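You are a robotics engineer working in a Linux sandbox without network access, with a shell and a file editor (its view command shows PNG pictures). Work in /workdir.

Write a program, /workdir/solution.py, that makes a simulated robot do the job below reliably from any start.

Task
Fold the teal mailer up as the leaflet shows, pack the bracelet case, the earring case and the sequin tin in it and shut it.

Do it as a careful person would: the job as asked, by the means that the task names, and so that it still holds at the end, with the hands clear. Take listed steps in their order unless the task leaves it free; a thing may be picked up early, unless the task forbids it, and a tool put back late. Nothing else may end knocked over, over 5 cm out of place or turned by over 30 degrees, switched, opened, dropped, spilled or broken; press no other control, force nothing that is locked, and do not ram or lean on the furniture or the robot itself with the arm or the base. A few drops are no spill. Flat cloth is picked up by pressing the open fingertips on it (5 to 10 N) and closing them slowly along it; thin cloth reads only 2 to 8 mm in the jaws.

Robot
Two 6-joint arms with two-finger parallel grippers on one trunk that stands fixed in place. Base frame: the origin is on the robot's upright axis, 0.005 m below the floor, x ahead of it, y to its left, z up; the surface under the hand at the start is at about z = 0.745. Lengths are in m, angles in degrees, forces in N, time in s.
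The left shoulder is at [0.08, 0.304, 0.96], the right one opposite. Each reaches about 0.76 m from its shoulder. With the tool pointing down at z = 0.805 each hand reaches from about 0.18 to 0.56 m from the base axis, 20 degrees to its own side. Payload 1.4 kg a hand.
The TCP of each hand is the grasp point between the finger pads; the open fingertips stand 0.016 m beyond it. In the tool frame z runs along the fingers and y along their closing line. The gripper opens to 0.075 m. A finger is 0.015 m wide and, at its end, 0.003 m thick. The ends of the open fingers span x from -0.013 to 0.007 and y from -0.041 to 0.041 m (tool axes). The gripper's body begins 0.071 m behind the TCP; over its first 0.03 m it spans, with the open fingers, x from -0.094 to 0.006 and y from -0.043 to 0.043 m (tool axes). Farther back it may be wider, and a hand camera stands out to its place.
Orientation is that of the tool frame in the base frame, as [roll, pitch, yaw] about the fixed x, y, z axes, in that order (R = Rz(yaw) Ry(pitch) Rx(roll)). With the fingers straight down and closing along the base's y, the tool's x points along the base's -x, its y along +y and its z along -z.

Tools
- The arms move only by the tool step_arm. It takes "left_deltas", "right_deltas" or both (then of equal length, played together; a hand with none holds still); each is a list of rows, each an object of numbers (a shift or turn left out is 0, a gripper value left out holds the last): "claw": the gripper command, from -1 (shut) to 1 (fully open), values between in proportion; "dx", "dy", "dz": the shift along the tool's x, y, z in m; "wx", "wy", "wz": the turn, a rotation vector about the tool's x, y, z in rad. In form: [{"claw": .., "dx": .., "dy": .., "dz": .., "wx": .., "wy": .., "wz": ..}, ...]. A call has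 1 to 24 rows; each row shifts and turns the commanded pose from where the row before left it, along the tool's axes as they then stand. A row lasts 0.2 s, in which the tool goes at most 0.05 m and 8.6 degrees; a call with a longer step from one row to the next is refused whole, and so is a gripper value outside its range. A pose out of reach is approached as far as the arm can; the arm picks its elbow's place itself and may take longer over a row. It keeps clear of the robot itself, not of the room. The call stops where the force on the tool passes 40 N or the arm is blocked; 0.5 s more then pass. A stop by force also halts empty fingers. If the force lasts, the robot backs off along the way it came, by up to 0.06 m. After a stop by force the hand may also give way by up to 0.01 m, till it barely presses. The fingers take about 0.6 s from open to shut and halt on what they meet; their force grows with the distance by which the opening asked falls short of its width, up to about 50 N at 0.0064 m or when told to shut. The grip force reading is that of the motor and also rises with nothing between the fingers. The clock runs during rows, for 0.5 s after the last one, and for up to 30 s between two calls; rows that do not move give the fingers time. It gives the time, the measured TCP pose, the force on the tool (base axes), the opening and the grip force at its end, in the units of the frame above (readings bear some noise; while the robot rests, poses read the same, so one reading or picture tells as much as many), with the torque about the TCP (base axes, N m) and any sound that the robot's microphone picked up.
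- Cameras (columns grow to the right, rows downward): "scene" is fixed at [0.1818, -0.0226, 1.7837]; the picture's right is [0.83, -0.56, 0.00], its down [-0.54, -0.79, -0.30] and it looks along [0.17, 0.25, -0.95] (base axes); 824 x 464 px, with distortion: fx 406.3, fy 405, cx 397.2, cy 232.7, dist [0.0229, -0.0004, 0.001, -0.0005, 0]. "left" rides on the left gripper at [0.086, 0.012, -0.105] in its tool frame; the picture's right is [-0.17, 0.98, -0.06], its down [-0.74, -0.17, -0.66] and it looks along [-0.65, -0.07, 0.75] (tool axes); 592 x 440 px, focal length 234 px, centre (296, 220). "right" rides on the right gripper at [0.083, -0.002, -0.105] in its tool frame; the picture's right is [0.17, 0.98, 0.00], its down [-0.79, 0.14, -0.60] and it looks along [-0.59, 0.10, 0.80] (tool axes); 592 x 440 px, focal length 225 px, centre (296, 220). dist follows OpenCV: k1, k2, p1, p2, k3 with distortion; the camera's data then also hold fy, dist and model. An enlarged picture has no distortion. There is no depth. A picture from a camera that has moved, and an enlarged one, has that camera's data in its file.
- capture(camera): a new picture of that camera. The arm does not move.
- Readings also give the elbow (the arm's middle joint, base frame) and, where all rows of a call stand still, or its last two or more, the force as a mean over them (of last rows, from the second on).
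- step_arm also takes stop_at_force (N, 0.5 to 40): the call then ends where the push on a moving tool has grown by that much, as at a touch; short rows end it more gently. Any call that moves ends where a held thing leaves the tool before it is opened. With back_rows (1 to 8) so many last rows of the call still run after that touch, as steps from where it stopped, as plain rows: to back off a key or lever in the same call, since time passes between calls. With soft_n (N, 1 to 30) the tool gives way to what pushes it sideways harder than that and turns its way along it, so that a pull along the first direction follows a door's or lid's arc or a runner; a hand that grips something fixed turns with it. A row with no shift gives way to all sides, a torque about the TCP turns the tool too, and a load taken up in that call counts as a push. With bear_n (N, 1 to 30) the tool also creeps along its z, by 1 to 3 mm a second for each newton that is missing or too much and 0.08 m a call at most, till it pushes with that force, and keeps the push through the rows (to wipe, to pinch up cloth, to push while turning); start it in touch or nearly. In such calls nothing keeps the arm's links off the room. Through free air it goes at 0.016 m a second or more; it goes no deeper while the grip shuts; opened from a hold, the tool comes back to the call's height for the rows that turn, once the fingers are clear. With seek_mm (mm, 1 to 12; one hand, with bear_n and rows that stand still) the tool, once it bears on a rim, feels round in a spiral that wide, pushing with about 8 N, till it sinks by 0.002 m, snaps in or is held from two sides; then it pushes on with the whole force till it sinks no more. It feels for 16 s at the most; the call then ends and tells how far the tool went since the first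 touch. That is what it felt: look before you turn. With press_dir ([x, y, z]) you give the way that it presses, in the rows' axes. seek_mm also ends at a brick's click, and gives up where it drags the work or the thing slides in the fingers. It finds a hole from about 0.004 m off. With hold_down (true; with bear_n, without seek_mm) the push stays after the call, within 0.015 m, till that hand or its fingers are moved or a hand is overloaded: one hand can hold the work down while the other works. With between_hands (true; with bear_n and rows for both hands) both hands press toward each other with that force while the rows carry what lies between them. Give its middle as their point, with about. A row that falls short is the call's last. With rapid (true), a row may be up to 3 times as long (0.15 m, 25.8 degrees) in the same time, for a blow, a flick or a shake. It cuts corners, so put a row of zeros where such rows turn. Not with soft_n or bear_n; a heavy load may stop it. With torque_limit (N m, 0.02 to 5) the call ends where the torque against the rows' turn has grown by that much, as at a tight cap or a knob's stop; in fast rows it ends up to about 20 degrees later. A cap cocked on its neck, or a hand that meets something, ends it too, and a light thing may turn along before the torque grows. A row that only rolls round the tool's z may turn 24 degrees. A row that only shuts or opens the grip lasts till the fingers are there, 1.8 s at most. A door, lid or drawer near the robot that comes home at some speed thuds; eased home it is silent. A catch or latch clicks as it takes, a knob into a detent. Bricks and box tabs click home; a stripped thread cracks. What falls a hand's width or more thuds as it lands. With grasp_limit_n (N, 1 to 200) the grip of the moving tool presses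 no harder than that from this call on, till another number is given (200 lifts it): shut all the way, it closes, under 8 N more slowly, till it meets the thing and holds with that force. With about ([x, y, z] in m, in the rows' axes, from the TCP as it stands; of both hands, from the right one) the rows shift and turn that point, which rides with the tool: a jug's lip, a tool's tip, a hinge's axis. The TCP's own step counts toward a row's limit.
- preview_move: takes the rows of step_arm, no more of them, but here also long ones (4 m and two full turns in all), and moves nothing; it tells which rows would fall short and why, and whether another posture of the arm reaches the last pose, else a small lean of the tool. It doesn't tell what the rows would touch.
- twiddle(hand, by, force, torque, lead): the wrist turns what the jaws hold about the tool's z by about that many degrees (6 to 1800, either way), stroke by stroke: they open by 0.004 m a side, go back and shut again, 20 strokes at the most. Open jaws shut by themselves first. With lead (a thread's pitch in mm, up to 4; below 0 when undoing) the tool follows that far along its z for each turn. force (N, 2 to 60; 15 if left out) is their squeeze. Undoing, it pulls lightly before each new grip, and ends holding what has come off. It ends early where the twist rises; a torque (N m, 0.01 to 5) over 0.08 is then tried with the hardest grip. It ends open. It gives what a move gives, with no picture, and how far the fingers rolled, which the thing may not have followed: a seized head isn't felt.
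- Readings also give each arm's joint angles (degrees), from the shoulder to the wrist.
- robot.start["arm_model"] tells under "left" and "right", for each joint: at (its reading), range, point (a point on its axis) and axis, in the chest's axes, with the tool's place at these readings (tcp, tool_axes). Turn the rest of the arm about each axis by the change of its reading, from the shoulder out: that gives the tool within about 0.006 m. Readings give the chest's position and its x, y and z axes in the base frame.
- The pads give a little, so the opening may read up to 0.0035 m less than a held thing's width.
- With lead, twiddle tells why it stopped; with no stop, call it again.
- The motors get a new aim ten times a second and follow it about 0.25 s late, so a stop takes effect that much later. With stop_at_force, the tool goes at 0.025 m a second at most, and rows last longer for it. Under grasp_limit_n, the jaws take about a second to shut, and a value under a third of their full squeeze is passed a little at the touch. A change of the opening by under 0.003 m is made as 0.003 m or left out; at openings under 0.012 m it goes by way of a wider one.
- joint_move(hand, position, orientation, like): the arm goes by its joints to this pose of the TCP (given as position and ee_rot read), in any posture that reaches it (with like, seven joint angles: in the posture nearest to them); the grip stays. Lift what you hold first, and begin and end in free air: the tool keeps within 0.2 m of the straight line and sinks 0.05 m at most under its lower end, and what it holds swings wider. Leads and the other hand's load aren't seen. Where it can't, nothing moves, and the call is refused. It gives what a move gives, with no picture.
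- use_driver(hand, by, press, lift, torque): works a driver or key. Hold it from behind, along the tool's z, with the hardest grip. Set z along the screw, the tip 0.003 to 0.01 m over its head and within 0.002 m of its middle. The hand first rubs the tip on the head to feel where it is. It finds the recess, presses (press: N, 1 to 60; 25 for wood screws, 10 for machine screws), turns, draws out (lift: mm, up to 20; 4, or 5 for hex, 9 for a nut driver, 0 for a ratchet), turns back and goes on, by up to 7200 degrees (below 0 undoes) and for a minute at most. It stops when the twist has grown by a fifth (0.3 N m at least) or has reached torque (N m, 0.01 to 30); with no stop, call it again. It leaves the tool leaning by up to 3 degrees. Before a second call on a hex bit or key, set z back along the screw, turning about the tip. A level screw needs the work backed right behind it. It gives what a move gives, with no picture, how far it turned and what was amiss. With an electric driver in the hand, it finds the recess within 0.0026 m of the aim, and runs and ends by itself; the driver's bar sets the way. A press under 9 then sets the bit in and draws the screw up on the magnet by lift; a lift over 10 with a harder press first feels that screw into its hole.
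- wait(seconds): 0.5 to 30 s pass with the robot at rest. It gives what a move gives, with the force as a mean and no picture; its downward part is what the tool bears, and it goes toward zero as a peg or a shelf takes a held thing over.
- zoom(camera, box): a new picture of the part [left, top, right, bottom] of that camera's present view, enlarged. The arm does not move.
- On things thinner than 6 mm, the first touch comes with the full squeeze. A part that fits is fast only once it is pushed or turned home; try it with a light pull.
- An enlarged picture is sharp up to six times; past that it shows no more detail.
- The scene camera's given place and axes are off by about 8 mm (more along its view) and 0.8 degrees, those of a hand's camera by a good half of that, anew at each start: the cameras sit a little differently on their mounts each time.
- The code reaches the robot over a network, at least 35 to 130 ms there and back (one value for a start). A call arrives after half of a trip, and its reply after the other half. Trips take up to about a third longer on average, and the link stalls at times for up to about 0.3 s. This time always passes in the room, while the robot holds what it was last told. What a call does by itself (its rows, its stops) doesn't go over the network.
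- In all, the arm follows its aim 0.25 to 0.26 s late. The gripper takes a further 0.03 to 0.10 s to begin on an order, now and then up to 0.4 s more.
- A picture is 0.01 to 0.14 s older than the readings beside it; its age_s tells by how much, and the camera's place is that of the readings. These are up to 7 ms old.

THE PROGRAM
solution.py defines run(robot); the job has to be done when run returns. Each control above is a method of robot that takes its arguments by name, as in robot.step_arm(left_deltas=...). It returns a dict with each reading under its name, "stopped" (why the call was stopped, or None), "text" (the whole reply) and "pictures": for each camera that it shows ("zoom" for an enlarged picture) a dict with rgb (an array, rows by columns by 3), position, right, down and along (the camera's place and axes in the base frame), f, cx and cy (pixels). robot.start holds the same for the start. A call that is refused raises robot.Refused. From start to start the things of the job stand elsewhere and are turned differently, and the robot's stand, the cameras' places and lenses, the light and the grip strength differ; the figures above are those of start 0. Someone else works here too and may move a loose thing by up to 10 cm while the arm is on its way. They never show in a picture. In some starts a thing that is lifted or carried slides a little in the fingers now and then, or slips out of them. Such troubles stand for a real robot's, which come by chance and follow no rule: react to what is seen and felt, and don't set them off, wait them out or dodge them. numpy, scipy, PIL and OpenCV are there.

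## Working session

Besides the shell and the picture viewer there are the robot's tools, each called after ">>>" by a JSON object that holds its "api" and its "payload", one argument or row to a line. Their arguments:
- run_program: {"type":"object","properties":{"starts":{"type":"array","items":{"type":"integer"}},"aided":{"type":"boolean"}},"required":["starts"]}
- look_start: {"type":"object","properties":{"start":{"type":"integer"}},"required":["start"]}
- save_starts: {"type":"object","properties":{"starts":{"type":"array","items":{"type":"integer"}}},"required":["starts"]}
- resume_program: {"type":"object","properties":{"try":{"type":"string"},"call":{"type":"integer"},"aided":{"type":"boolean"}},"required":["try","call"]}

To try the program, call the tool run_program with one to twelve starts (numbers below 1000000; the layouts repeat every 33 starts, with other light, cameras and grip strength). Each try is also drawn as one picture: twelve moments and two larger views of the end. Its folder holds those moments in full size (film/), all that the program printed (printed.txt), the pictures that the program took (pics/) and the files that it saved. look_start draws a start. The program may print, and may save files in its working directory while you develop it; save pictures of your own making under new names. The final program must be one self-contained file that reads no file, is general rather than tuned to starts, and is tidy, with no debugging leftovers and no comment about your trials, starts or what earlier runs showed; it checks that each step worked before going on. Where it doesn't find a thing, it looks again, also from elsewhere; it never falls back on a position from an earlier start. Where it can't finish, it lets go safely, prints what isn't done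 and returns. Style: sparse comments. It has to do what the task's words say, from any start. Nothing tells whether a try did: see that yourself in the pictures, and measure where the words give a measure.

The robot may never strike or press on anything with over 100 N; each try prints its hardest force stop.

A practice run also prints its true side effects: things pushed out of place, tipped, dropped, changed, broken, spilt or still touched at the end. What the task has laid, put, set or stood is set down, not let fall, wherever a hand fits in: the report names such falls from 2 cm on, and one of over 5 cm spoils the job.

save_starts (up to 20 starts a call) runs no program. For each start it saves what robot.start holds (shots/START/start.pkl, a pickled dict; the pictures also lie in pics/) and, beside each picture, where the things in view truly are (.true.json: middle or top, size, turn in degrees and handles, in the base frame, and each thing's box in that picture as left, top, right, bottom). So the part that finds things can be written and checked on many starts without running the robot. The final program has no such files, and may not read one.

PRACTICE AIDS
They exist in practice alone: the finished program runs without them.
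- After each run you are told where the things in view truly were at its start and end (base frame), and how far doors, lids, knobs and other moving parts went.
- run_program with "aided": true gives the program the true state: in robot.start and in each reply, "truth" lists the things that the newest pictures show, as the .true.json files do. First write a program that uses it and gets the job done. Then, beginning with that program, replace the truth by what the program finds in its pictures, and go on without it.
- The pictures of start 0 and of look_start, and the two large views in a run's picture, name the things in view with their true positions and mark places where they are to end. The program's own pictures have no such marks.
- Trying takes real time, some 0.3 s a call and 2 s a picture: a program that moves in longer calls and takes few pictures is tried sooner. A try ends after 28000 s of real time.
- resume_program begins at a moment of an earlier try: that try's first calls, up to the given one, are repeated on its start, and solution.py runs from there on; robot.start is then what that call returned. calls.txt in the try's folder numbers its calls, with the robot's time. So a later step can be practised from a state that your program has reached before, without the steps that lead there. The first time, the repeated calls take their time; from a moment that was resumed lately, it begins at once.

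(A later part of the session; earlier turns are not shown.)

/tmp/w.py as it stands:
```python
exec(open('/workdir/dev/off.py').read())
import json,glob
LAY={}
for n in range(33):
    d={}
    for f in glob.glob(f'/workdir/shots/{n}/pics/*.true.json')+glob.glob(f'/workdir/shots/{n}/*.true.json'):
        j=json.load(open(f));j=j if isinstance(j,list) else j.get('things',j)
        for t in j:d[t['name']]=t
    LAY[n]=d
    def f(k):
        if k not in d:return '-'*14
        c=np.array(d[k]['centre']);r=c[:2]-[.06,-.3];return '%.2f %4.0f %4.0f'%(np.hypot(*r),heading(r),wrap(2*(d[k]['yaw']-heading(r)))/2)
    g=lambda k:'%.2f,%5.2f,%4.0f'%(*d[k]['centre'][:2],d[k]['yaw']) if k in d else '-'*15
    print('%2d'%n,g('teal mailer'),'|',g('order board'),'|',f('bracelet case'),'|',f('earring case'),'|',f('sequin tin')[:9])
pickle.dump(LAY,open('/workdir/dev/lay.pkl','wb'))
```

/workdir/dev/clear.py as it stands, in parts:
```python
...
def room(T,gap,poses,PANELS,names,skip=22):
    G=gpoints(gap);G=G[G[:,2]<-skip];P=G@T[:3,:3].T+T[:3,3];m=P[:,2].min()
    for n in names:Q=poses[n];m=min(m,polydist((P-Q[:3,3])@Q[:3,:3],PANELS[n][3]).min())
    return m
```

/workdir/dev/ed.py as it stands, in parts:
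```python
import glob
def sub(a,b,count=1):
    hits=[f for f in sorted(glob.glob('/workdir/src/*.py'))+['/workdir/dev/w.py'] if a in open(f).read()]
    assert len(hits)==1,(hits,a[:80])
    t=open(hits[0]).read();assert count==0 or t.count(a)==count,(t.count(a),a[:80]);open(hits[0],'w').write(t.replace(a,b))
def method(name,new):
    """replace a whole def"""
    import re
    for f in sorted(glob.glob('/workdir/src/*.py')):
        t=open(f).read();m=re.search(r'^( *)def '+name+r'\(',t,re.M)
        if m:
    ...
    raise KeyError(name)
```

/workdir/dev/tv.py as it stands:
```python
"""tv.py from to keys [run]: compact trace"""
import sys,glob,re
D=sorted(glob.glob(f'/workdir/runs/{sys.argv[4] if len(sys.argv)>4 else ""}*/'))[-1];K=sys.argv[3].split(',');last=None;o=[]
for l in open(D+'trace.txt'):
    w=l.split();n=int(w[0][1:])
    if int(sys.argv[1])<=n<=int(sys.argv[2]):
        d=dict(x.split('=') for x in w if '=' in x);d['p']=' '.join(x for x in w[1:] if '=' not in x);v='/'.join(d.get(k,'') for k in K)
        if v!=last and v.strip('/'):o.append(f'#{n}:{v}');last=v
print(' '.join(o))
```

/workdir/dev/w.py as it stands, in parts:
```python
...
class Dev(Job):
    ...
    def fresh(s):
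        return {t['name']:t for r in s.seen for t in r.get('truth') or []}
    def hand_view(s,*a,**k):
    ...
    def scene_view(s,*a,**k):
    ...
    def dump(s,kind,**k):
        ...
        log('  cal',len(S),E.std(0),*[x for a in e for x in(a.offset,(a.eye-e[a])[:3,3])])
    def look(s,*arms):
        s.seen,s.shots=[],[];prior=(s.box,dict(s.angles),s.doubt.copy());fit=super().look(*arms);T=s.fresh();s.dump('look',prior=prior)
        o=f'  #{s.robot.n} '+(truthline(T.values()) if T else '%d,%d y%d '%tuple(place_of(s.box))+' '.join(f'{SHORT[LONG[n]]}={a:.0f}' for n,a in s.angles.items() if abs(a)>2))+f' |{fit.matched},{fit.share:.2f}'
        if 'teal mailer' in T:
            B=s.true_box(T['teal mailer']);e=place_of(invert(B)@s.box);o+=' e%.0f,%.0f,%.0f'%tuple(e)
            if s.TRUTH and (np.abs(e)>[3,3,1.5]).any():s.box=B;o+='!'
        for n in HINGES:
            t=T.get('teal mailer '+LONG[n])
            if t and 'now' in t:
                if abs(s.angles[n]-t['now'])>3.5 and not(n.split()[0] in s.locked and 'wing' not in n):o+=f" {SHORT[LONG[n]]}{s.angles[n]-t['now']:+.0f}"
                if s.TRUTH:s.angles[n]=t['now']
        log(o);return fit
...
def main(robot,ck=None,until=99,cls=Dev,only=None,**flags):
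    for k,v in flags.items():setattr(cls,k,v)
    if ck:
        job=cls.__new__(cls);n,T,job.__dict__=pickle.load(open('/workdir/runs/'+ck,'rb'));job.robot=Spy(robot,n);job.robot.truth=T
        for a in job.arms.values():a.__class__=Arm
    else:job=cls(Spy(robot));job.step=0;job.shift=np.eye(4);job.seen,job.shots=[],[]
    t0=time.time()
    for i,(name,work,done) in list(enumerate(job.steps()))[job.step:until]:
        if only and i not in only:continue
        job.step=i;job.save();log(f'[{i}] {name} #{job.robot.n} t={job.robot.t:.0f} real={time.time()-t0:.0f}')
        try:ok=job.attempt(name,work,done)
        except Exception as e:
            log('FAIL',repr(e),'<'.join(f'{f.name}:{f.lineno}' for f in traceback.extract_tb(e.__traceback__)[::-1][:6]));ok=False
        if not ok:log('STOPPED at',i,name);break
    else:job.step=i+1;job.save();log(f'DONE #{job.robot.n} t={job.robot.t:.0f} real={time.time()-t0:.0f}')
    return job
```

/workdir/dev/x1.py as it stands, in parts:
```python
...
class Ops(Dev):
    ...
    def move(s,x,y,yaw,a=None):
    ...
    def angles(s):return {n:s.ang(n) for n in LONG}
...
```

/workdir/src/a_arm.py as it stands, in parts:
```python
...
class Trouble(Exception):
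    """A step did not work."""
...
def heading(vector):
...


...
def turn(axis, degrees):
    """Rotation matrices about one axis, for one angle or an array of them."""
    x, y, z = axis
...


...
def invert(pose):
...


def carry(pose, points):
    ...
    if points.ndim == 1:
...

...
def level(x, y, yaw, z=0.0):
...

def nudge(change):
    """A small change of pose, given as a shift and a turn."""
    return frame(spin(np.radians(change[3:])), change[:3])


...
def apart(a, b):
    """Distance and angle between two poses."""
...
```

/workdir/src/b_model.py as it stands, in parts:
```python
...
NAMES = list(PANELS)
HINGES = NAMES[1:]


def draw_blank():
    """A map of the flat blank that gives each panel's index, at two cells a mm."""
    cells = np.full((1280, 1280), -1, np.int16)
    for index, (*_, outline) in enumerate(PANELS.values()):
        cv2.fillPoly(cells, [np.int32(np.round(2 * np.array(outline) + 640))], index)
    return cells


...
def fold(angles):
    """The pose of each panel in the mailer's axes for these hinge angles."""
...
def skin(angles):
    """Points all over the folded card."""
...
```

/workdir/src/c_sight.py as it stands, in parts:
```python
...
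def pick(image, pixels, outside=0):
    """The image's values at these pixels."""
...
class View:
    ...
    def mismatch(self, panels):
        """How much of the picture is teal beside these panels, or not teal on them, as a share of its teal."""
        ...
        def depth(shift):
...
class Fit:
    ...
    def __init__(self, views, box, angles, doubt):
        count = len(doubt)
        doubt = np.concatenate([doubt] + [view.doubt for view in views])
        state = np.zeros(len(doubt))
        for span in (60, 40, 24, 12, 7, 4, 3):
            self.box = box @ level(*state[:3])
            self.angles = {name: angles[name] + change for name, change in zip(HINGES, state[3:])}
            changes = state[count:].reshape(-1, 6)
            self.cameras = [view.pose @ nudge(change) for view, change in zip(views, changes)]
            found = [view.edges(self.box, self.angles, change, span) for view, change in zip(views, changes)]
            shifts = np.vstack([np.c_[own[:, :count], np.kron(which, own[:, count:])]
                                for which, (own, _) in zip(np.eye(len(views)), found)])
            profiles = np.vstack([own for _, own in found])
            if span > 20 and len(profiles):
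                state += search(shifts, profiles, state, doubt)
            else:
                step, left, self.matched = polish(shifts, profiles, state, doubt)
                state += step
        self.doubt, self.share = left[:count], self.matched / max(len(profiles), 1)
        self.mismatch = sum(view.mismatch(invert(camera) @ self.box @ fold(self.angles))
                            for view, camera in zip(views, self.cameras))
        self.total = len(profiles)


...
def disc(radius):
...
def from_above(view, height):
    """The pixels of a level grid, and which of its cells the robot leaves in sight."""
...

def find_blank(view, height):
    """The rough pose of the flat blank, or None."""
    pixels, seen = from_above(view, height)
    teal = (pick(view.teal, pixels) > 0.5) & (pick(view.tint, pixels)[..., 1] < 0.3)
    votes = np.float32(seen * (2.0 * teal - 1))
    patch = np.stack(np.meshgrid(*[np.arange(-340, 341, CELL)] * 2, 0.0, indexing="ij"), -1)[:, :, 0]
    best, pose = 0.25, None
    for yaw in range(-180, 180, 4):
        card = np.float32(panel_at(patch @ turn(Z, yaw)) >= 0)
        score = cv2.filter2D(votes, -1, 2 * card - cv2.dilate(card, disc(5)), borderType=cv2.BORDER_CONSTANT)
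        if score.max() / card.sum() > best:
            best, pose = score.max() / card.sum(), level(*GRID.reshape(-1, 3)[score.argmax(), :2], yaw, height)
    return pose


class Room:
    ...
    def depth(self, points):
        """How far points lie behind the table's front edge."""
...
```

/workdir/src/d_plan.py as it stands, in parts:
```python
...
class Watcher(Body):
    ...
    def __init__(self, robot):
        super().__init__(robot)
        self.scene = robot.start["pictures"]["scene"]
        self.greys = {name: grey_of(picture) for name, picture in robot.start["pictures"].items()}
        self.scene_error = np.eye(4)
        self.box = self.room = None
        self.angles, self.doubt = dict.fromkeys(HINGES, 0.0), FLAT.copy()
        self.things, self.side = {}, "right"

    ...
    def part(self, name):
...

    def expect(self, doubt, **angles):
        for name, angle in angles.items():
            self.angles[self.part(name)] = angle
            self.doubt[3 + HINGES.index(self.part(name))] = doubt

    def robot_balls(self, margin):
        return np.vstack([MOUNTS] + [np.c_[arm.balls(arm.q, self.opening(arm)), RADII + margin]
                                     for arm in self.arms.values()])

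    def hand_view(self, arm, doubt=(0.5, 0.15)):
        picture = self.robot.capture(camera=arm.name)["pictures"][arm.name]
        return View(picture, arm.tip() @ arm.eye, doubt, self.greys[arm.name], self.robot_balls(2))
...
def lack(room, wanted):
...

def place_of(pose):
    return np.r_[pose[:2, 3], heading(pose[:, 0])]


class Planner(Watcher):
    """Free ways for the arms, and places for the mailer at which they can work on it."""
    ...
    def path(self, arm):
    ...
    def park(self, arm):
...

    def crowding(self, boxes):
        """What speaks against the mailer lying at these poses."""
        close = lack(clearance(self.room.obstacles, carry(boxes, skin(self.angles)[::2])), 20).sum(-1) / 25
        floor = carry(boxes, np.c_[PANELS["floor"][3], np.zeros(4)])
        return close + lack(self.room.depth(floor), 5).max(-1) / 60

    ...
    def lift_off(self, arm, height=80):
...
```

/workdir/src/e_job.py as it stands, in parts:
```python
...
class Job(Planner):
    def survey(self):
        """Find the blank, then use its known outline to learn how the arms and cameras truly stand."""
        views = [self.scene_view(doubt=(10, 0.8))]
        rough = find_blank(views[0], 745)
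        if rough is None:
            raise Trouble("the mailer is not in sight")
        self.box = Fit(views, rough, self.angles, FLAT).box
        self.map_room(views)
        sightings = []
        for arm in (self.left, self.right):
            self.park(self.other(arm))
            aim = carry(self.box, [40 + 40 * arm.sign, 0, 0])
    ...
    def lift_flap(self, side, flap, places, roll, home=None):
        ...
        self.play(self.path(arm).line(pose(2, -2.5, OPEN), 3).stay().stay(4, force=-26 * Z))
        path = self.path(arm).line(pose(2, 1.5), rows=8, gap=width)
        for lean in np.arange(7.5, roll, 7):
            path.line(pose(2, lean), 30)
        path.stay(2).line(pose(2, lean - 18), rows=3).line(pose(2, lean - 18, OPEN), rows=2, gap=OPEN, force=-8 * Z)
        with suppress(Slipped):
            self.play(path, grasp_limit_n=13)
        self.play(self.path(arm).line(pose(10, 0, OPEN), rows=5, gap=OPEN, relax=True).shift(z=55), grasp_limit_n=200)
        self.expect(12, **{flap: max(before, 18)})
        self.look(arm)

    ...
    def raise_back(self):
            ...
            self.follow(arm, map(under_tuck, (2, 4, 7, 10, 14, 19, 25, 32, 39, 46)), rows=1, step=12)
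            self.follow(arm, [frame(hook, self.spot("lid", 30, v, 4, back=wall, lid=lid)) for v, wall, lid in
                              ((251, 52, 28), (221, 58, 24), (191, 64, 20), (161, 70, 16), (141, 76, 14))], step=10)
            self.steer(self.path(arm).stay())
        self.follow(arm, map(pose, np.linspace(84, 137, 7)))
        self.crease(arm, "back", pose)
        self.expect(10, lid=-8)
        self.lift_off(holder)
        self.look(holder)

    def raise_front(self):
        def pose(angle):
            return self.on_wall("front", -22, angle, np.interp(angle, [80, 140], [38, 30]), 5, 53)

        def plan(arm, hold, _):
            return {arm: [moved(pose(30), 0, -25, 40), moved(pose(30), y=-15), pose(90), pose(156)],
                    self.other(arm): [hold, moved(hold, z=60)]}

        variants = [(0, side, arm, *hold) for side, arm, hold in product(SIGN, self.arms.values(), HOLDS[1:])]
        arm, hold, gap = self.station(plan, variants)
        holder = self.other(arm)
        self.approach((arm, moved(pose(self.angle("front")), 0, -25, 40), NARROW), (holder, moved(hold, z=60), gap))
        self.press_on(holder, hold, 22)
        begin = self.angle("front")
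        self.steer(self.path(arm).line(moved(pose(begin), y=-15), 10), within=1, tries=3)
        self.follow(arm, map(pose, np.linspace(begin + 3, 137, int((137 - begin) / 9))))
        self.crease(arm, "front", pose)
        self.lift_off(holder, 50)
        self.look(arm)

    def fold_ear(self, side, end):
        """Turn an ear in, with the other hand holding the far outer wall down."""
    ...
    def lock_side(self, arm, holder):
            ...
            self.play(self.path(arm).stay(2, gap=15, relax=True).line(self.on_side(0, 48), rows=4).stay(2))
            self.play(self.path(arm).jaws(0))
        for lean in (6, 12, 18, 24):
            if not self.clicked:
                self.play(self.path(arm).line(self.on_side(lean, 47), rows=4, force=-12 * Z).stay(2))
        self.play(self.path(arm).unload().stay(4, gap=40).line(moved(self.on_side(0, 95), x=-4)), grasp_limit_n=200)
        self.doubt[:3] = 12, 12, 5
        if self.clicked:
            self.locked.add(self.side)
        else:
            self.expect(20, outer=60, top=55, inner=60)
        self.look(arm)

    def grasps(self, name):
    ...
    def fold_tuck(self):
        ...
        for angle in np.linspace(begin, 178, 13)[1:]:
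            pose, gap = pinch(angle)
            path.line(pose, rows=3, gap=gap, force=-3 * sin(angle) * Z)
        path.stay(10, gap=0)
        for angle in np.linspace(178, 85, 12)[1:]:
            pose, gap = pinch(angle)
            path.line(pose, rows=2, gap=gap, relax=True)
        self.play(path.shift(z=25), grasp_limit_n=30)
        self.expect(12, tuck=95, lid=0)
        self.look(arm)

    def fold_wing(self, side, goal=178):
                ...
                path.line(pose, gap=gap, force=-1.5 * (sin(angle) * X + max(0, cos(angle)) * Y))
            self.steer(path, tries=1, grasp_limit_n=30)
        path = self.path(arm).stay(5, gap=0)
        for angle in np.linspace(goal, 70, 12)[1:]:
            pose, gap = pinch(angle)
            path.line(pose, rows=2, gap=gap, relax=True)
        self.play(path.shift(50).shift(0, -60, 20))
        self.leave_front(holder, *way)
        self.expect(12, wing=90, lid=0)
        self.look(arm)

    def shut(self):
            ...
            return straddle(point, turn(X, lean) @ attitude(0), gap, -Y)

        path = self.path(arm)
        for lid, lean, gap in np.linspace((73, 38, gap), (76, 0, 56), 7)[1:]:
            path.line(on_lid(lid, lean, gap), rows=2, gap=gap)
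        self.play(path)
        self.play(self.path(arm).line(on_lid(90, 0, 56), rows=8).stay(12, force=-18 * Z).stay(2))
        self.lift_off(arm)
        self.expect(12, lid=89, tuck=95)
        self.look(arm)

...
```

```bash
cd /workdir && python3 - <<'E'
import sys;sys.path.insert(0,'dev')
from ed import *
sub('''        self.mismatch = sum(view.mismatch(invert(camera) @ self.box @ fold(self.angles))
                            for view, camera in zip(views, self.cameras))
        self.total = len(profiles)
''','''        mismatch = sum(view.mismatch(invert(camera) @ self.box @ fold(self.angles))
                       for view, camera in zip(views, self.cameras))
        self.score = self.matched - 0.2 * len(profiles) - 500 * mismatch
''')
method('find_blank','''
def find_mailer(view, box, angles, yaws):
    """The pose at which the mailer's shape covers the most teal, or None."""
    height, lens = box[2, 3], view.pose[:3, 3] - box[:3, 3]
    pixels, seen = from_above(view, height)
    teal = (pick(view.teal, pixels) > 0.5) & (pick(view.tint, pixels)[..., 1] < 0.3)
    votes = np.float32(seen * (2.0 * teal - 1))
    outlines = [carry(pose, outline) for pose, outline in zip(fold(angles), OUTLINES)]
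    best, pose = 0.2, None
    for yaw in yaws:
        card = np.zeros((171, 171), np.float32)
        for outline in outlines:
            rays = outline @ turn(Z, yaw).T - lens
            cv2.fillPoly(card, [np.int32((lens - rays * lens[2] / rays[:, 2:])[:, 1::-1] / CELL + 85.5)], 1)
        score = cv2.filter2D(votes, -1, 2 * card - cv2.dilate(card, disc(4)), borderType=cv2.BORDER_CONSTANT)
        if score.max() / card.sum() > best:
            best, pose = score.max() / card.sum(), level(*GRID.reshape(-1, 3)[score.argmax(), :2], yaw, height)
    return pose
''')
sub("HINGES = NAMES[1:]\n","HINGES = NAMES[1:]\nOUTLINES = [np.pad(np.array(outline, float), ((0, 0), (0, 1))) for *_, outline in PANELS.values()]\n")
sub('''    for index, (*_, outline) in enumerate(PANELS.values()):
        cv2.fillPoly(cells, [np.int32(np.round(2 * np.array(outline) + 640))], index)''','''    for index, outline in enumerate(OUTLINES):
        cv2.fillPoly(cells, [np.int32(2 * outline[:, :2] + 640.5)], index)''')
sub('''    for index, (*_, outline) in enumerate(PANELS.values()):
        corners = np.c_[outline, np.zeros(len(outline))]
        for a, b in zip(corners, np.roll(corners, -1, 0)):''','''    for index, outline in enumerate(OUTLINES):
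        for a, b in zip(outline, np.roll(outline, -1, 0)):''')
sub('''        floor = carry(boxes, np.c_[PANELS["floor"][3], np.zeros(4)])
        return close + lack(self.room.depth(floor), 5).max(-1) / 60''','''        return close + lack(self.room.depth(carry(boxes, OUTLINES[0])), 5).max(-1) / 60''')
sub("find_blank(views[0], 745)","find_mailer(views[0], level(0, 0, 0, 745), self.angles, range(-180, 180, 4))")
sub('''def place_of(pose):
    return np.r_[pose[:2, 3], heading(pose[:, 0])]


''','')
sub('''def nudge(change):''','''def place_of(pose):
    return np.r_[pose[:2, 3], heading(pose[:, 0])]


def nudge(change):''')
method('expect','''
    def expect(self, doubt, **angles):
        for name, angle in angles.items():
            self.angles[self.part(name)] = angle
            self.doubt[3 + HINGES.index(self.part(name))] = doubt

    def fix(self, **angles):
        """Note creases that can no longer move."""
        self.expect(0.1, **angles)
        self.drift[[3 + HINGES.index(self.part(name)) for name in angles]] = 0.1
''')
method('look','''
    def look(self, *arms, unsure=()):
        """Find the mailer's pose and folds anew, trusting the first hand's camera the most.

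        For hinges that may stand at any angle, the hands first get out of the scene camera's way.
        """
        views = [self.hand_view(arm, doubt) for arm, doubt in zip(arms, [(0.5, 0.15), (1.5, 0.4)])]
        if unsure:
            self.stand_clear(*arms)
        views.append(self.scene_view(carry(self.box, skin(self.angles))))
        fit = self.explain(views, unsure, 40)
        if fit.share < 0.3:
            raise Trouble("the mailer is not where it was")
        self.box, self.angles, self.doubt = fit.box, fit.angles, fit.doubt
        return fit

    def explain(self, views, unsure, span):
        doubt = np.hypot(self.doubt, self.drift)
        best = Fit(views, self.box, self.angles, doubt)
        rough = find_mailer(views[-1], self.box, self.angles, place_of(self.box)[2] + np.arange(-span, span + 1, 5))
        if rough is not None and np.any(apart(rough, best.box) > [8, 5]):
            best = max(best, Fit(views, rough, self.angles, doubt), key=lambda fit: fit.score)
        for hinge in map(self.part, unsure):
            doubt[3 + HINGES.index(hinge)] = 10
            others = [angle for angle in range(-15, 111, 25) if abs(angle - best.angles[hinge]) > 10]
            rivals = [Fit(views, best.box, best.angles | {hinge: angle}, doubt) for angle in others]
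            best = max(best, *rivals, key=lambda fit: fit.score - abs(fit.angles[hinge] - self.angles[hinge]) / 10)
        return best
''')
sub("        self.angles, self.doubt = dict.fromkeys(HINGES, 0.0), FLAT.copy()\n","        self.angles, self.doubt, self.drift = dict.fromkeys(HINGES, 0.0), FLAT.copy(), DRIFT.copy()\n")
sub('''    def crowding(self, boxes):''','''    def stand_clear(self, *first):
        for arm in dict.fromkeys([*first, self.left, self.right]):
            self.park(arm)

    def crowding(self, boxes):''')
sub('''        self.expect(12, **{flap: max(before, 18)})
        self.look(arm)''','''        self.expect(12, **{flap: max(before, 15)})
        self.look(arm)''')
sub("        self.look(holder)","        self.look(holder, unsure=[\"back\"])")
sub('''        self.lift_off(holder, 50)
        self.look(arm)

    def fold_ear''','''        self.lift_off(holder, 50)
        self.look(arm, unsure=["front"])

    def fold_ear''')
sub('''        self.lift_off(holder, 50)
        self.look(arm)
''','''        self.lift_off(holder, 50)
        self.look(arm, unsure=[end + "_ear"])
''')
sub('''            self.locked.add(self.side)
        else:
            self.expect(20, outer=60, top=55, inner=60)
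        self.look(arm)''','''            self.locked.add(self.side)
            self.fix(front=89.5, back=89.5, front_ear=89.6, back_ear=89.6, outer=89.7, top=77, inner=102.3)
        else:
            self.expect(10, outer=52, top=48, inner=68)
        self.look(arm, unsure=[] if self.clicked else ["outer", "inner"])''')
sub('''        self.expect(12, tuck=95, lid=0)
        self.look(arm)''','''        self.expect(10, tuck=95, lid=0)
        self.look(arm, unsure=["tuck"])''')
sub('''        self.expect(12, wing=90, lid=0)
        self.look(arm)''','''        self.expect(10, wing=90, lid=0)
        self.look(arm, unsure=["wing"])''')
sub('''        self.expect(12, lid=89, tuck=95)
        self.look(arm)''','''        self.expect(10, lid=89, tuck=92)
        self.look(arm, unsure=["lid"])''')
sub("def look(s,*arms):","def look(s,*arms,**k):")
sub("fit=super().look(*arms);T=s.fresh();s.dump('look',prior=prior)","\n        try:fit=super().look(*arms,**k)\n        finally:T=s.fresh();s.dump('look',prior=prior,drift=s.drift.copy(),unsure=k.get('unsure',()))")
sub("        for a in job.arms.values():a.__class__=Arm\n","""        for a in job.arms.values():a.__class__=Arm
        if not hasattr(job,'drift'):
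            job.drift=DRIFT.copy()
            for job.side in job.locked:job.fix(front=89.5, back=89.5, front_ear=89.6, back_ear=89.6, outer=89.7, top=77, inner=102.3)
""")
E
sed -n 268,284p dev/x1.py | cut -c1-260; python3 dev/tv.py 590 660 Rw,Lw,L,T; python3 dev/tv.py 590 660 p
```

```text
    def wing(s,side,top=178,along=55):
        a=s.b.arms[side];sg=-1 if side=='left' else 1;name=side+' wing';t0=s.ang(name);l0=s.ang('lid')
        def P(t,off=0):
            o=np.interp(t,[0,90,160],[9,5.5,2.7])+off;d=np.interp(t,[50,80,110,150],[48,40,38,42]);tilt=np.interp(t,[20,70],[22,5]);lean=np.interp(t,[20,70],[35,42])
            p=s.spot(name,sg*(87.3+d),124.5+along,o,**{name:t,'lid':np.interp(t,[t0,t0+20,max(50,t0+21),max(80,t0+22),110,130],[l0,6,6,0,0,5])})
            gap=max(3,d*sin(t)-o*cos(t)+1.3+np.interp(t,[30,80,105,135],[0,12,12,0]))*MM
            return s.finger(*p,(turn(X,tilt)@attitude(90+90*sg,sg*lean,0),),gap,(0,1,0)),gap
        T,g=P(t0,14)
        s.go(Path(a).swing(frame(origin=s.F(sg*.03,-.05,0))@T,gap=g).line(frame(origin=s.F(sg*.025,0,0))@T));s.check('out')
        s.steer(Path(a).line(T,.012));s.check('behind')
        for W in np.split(np.linspace(t0,top,17)[1:],8):
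            p=Path(a)
            for t in W:T,g=P(t);p.line(T,gap=g,force=s.F(-sg*sin(t),-max(0,cos(t)),0)*1.5)
            s.steer(p,tries=1,tag='wing %d'%t);s.check(round(t));log('      w',s.ang(name),'lid',s.ang('lid'))
        s.pic(side);p=Path(a)
        for t in np.linspace(top,70,12)[1:]:T,g=P(t);p.line(T,rows=2,gap=g,relax=True)
        s.go(p.shift(s.F(sg*.05,0,0)).shift(s.F(0,-.06,.02)));s.fake(**{name:88});s.see(side)
#590:/-1// #600:15/// #601:20/// #602:20//11/ #603:16//15/ #604:14//15/ #605:18//15/89 #606:18//16/88 #607:13//17/84 #608:10//12/87 #609:7/// #610:7/-1/2/87 #613:/-1/2/87 #619:/-1/2/ #623:/-1/2/87 #628:7/-1// #634:/-1// #640:/11// #641:/16// #642:/26// #643:/21/15/ #644:/15/15/87 #645:/16/16/86 #646:/19/17/84 #647:/22/16/82 #648:/12/11/ #649:/10// #650:7/10/2/83
#590:437,58,742 y-72 #596:438,59,742 y-72 #600:438,59,743 y-72 t1 #601:438,59,745 y-72 t2 #603:438,59,744 y-72 t2 #605:434,58,744 y-73 t1 #606:432,59,743 y-74 t1 #607:431,58,742 y-74 #608:428,55,743 y-76 #609:428,55,742 y-76 #610:429,55,742 y-75 #620:434,57,742 y-75 #621:434,57,743 y-75 #622:410,113,742 y-90 #623:410,114,742 y-91 #635:412,114,742 y-91 #640:412,114,744 y-91 t1 #641:412,114,745 y-91 t3 #643:413,113,745 y-91 t3 #644:410,114,745 y-90 t3 #645:409,113,744 y-90 t1 #646:408,111,742 y-89 #647:407,112,743 y-89 t1 #648:403,114,744 y-87 t2 #649:403,114,742 y-87
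```

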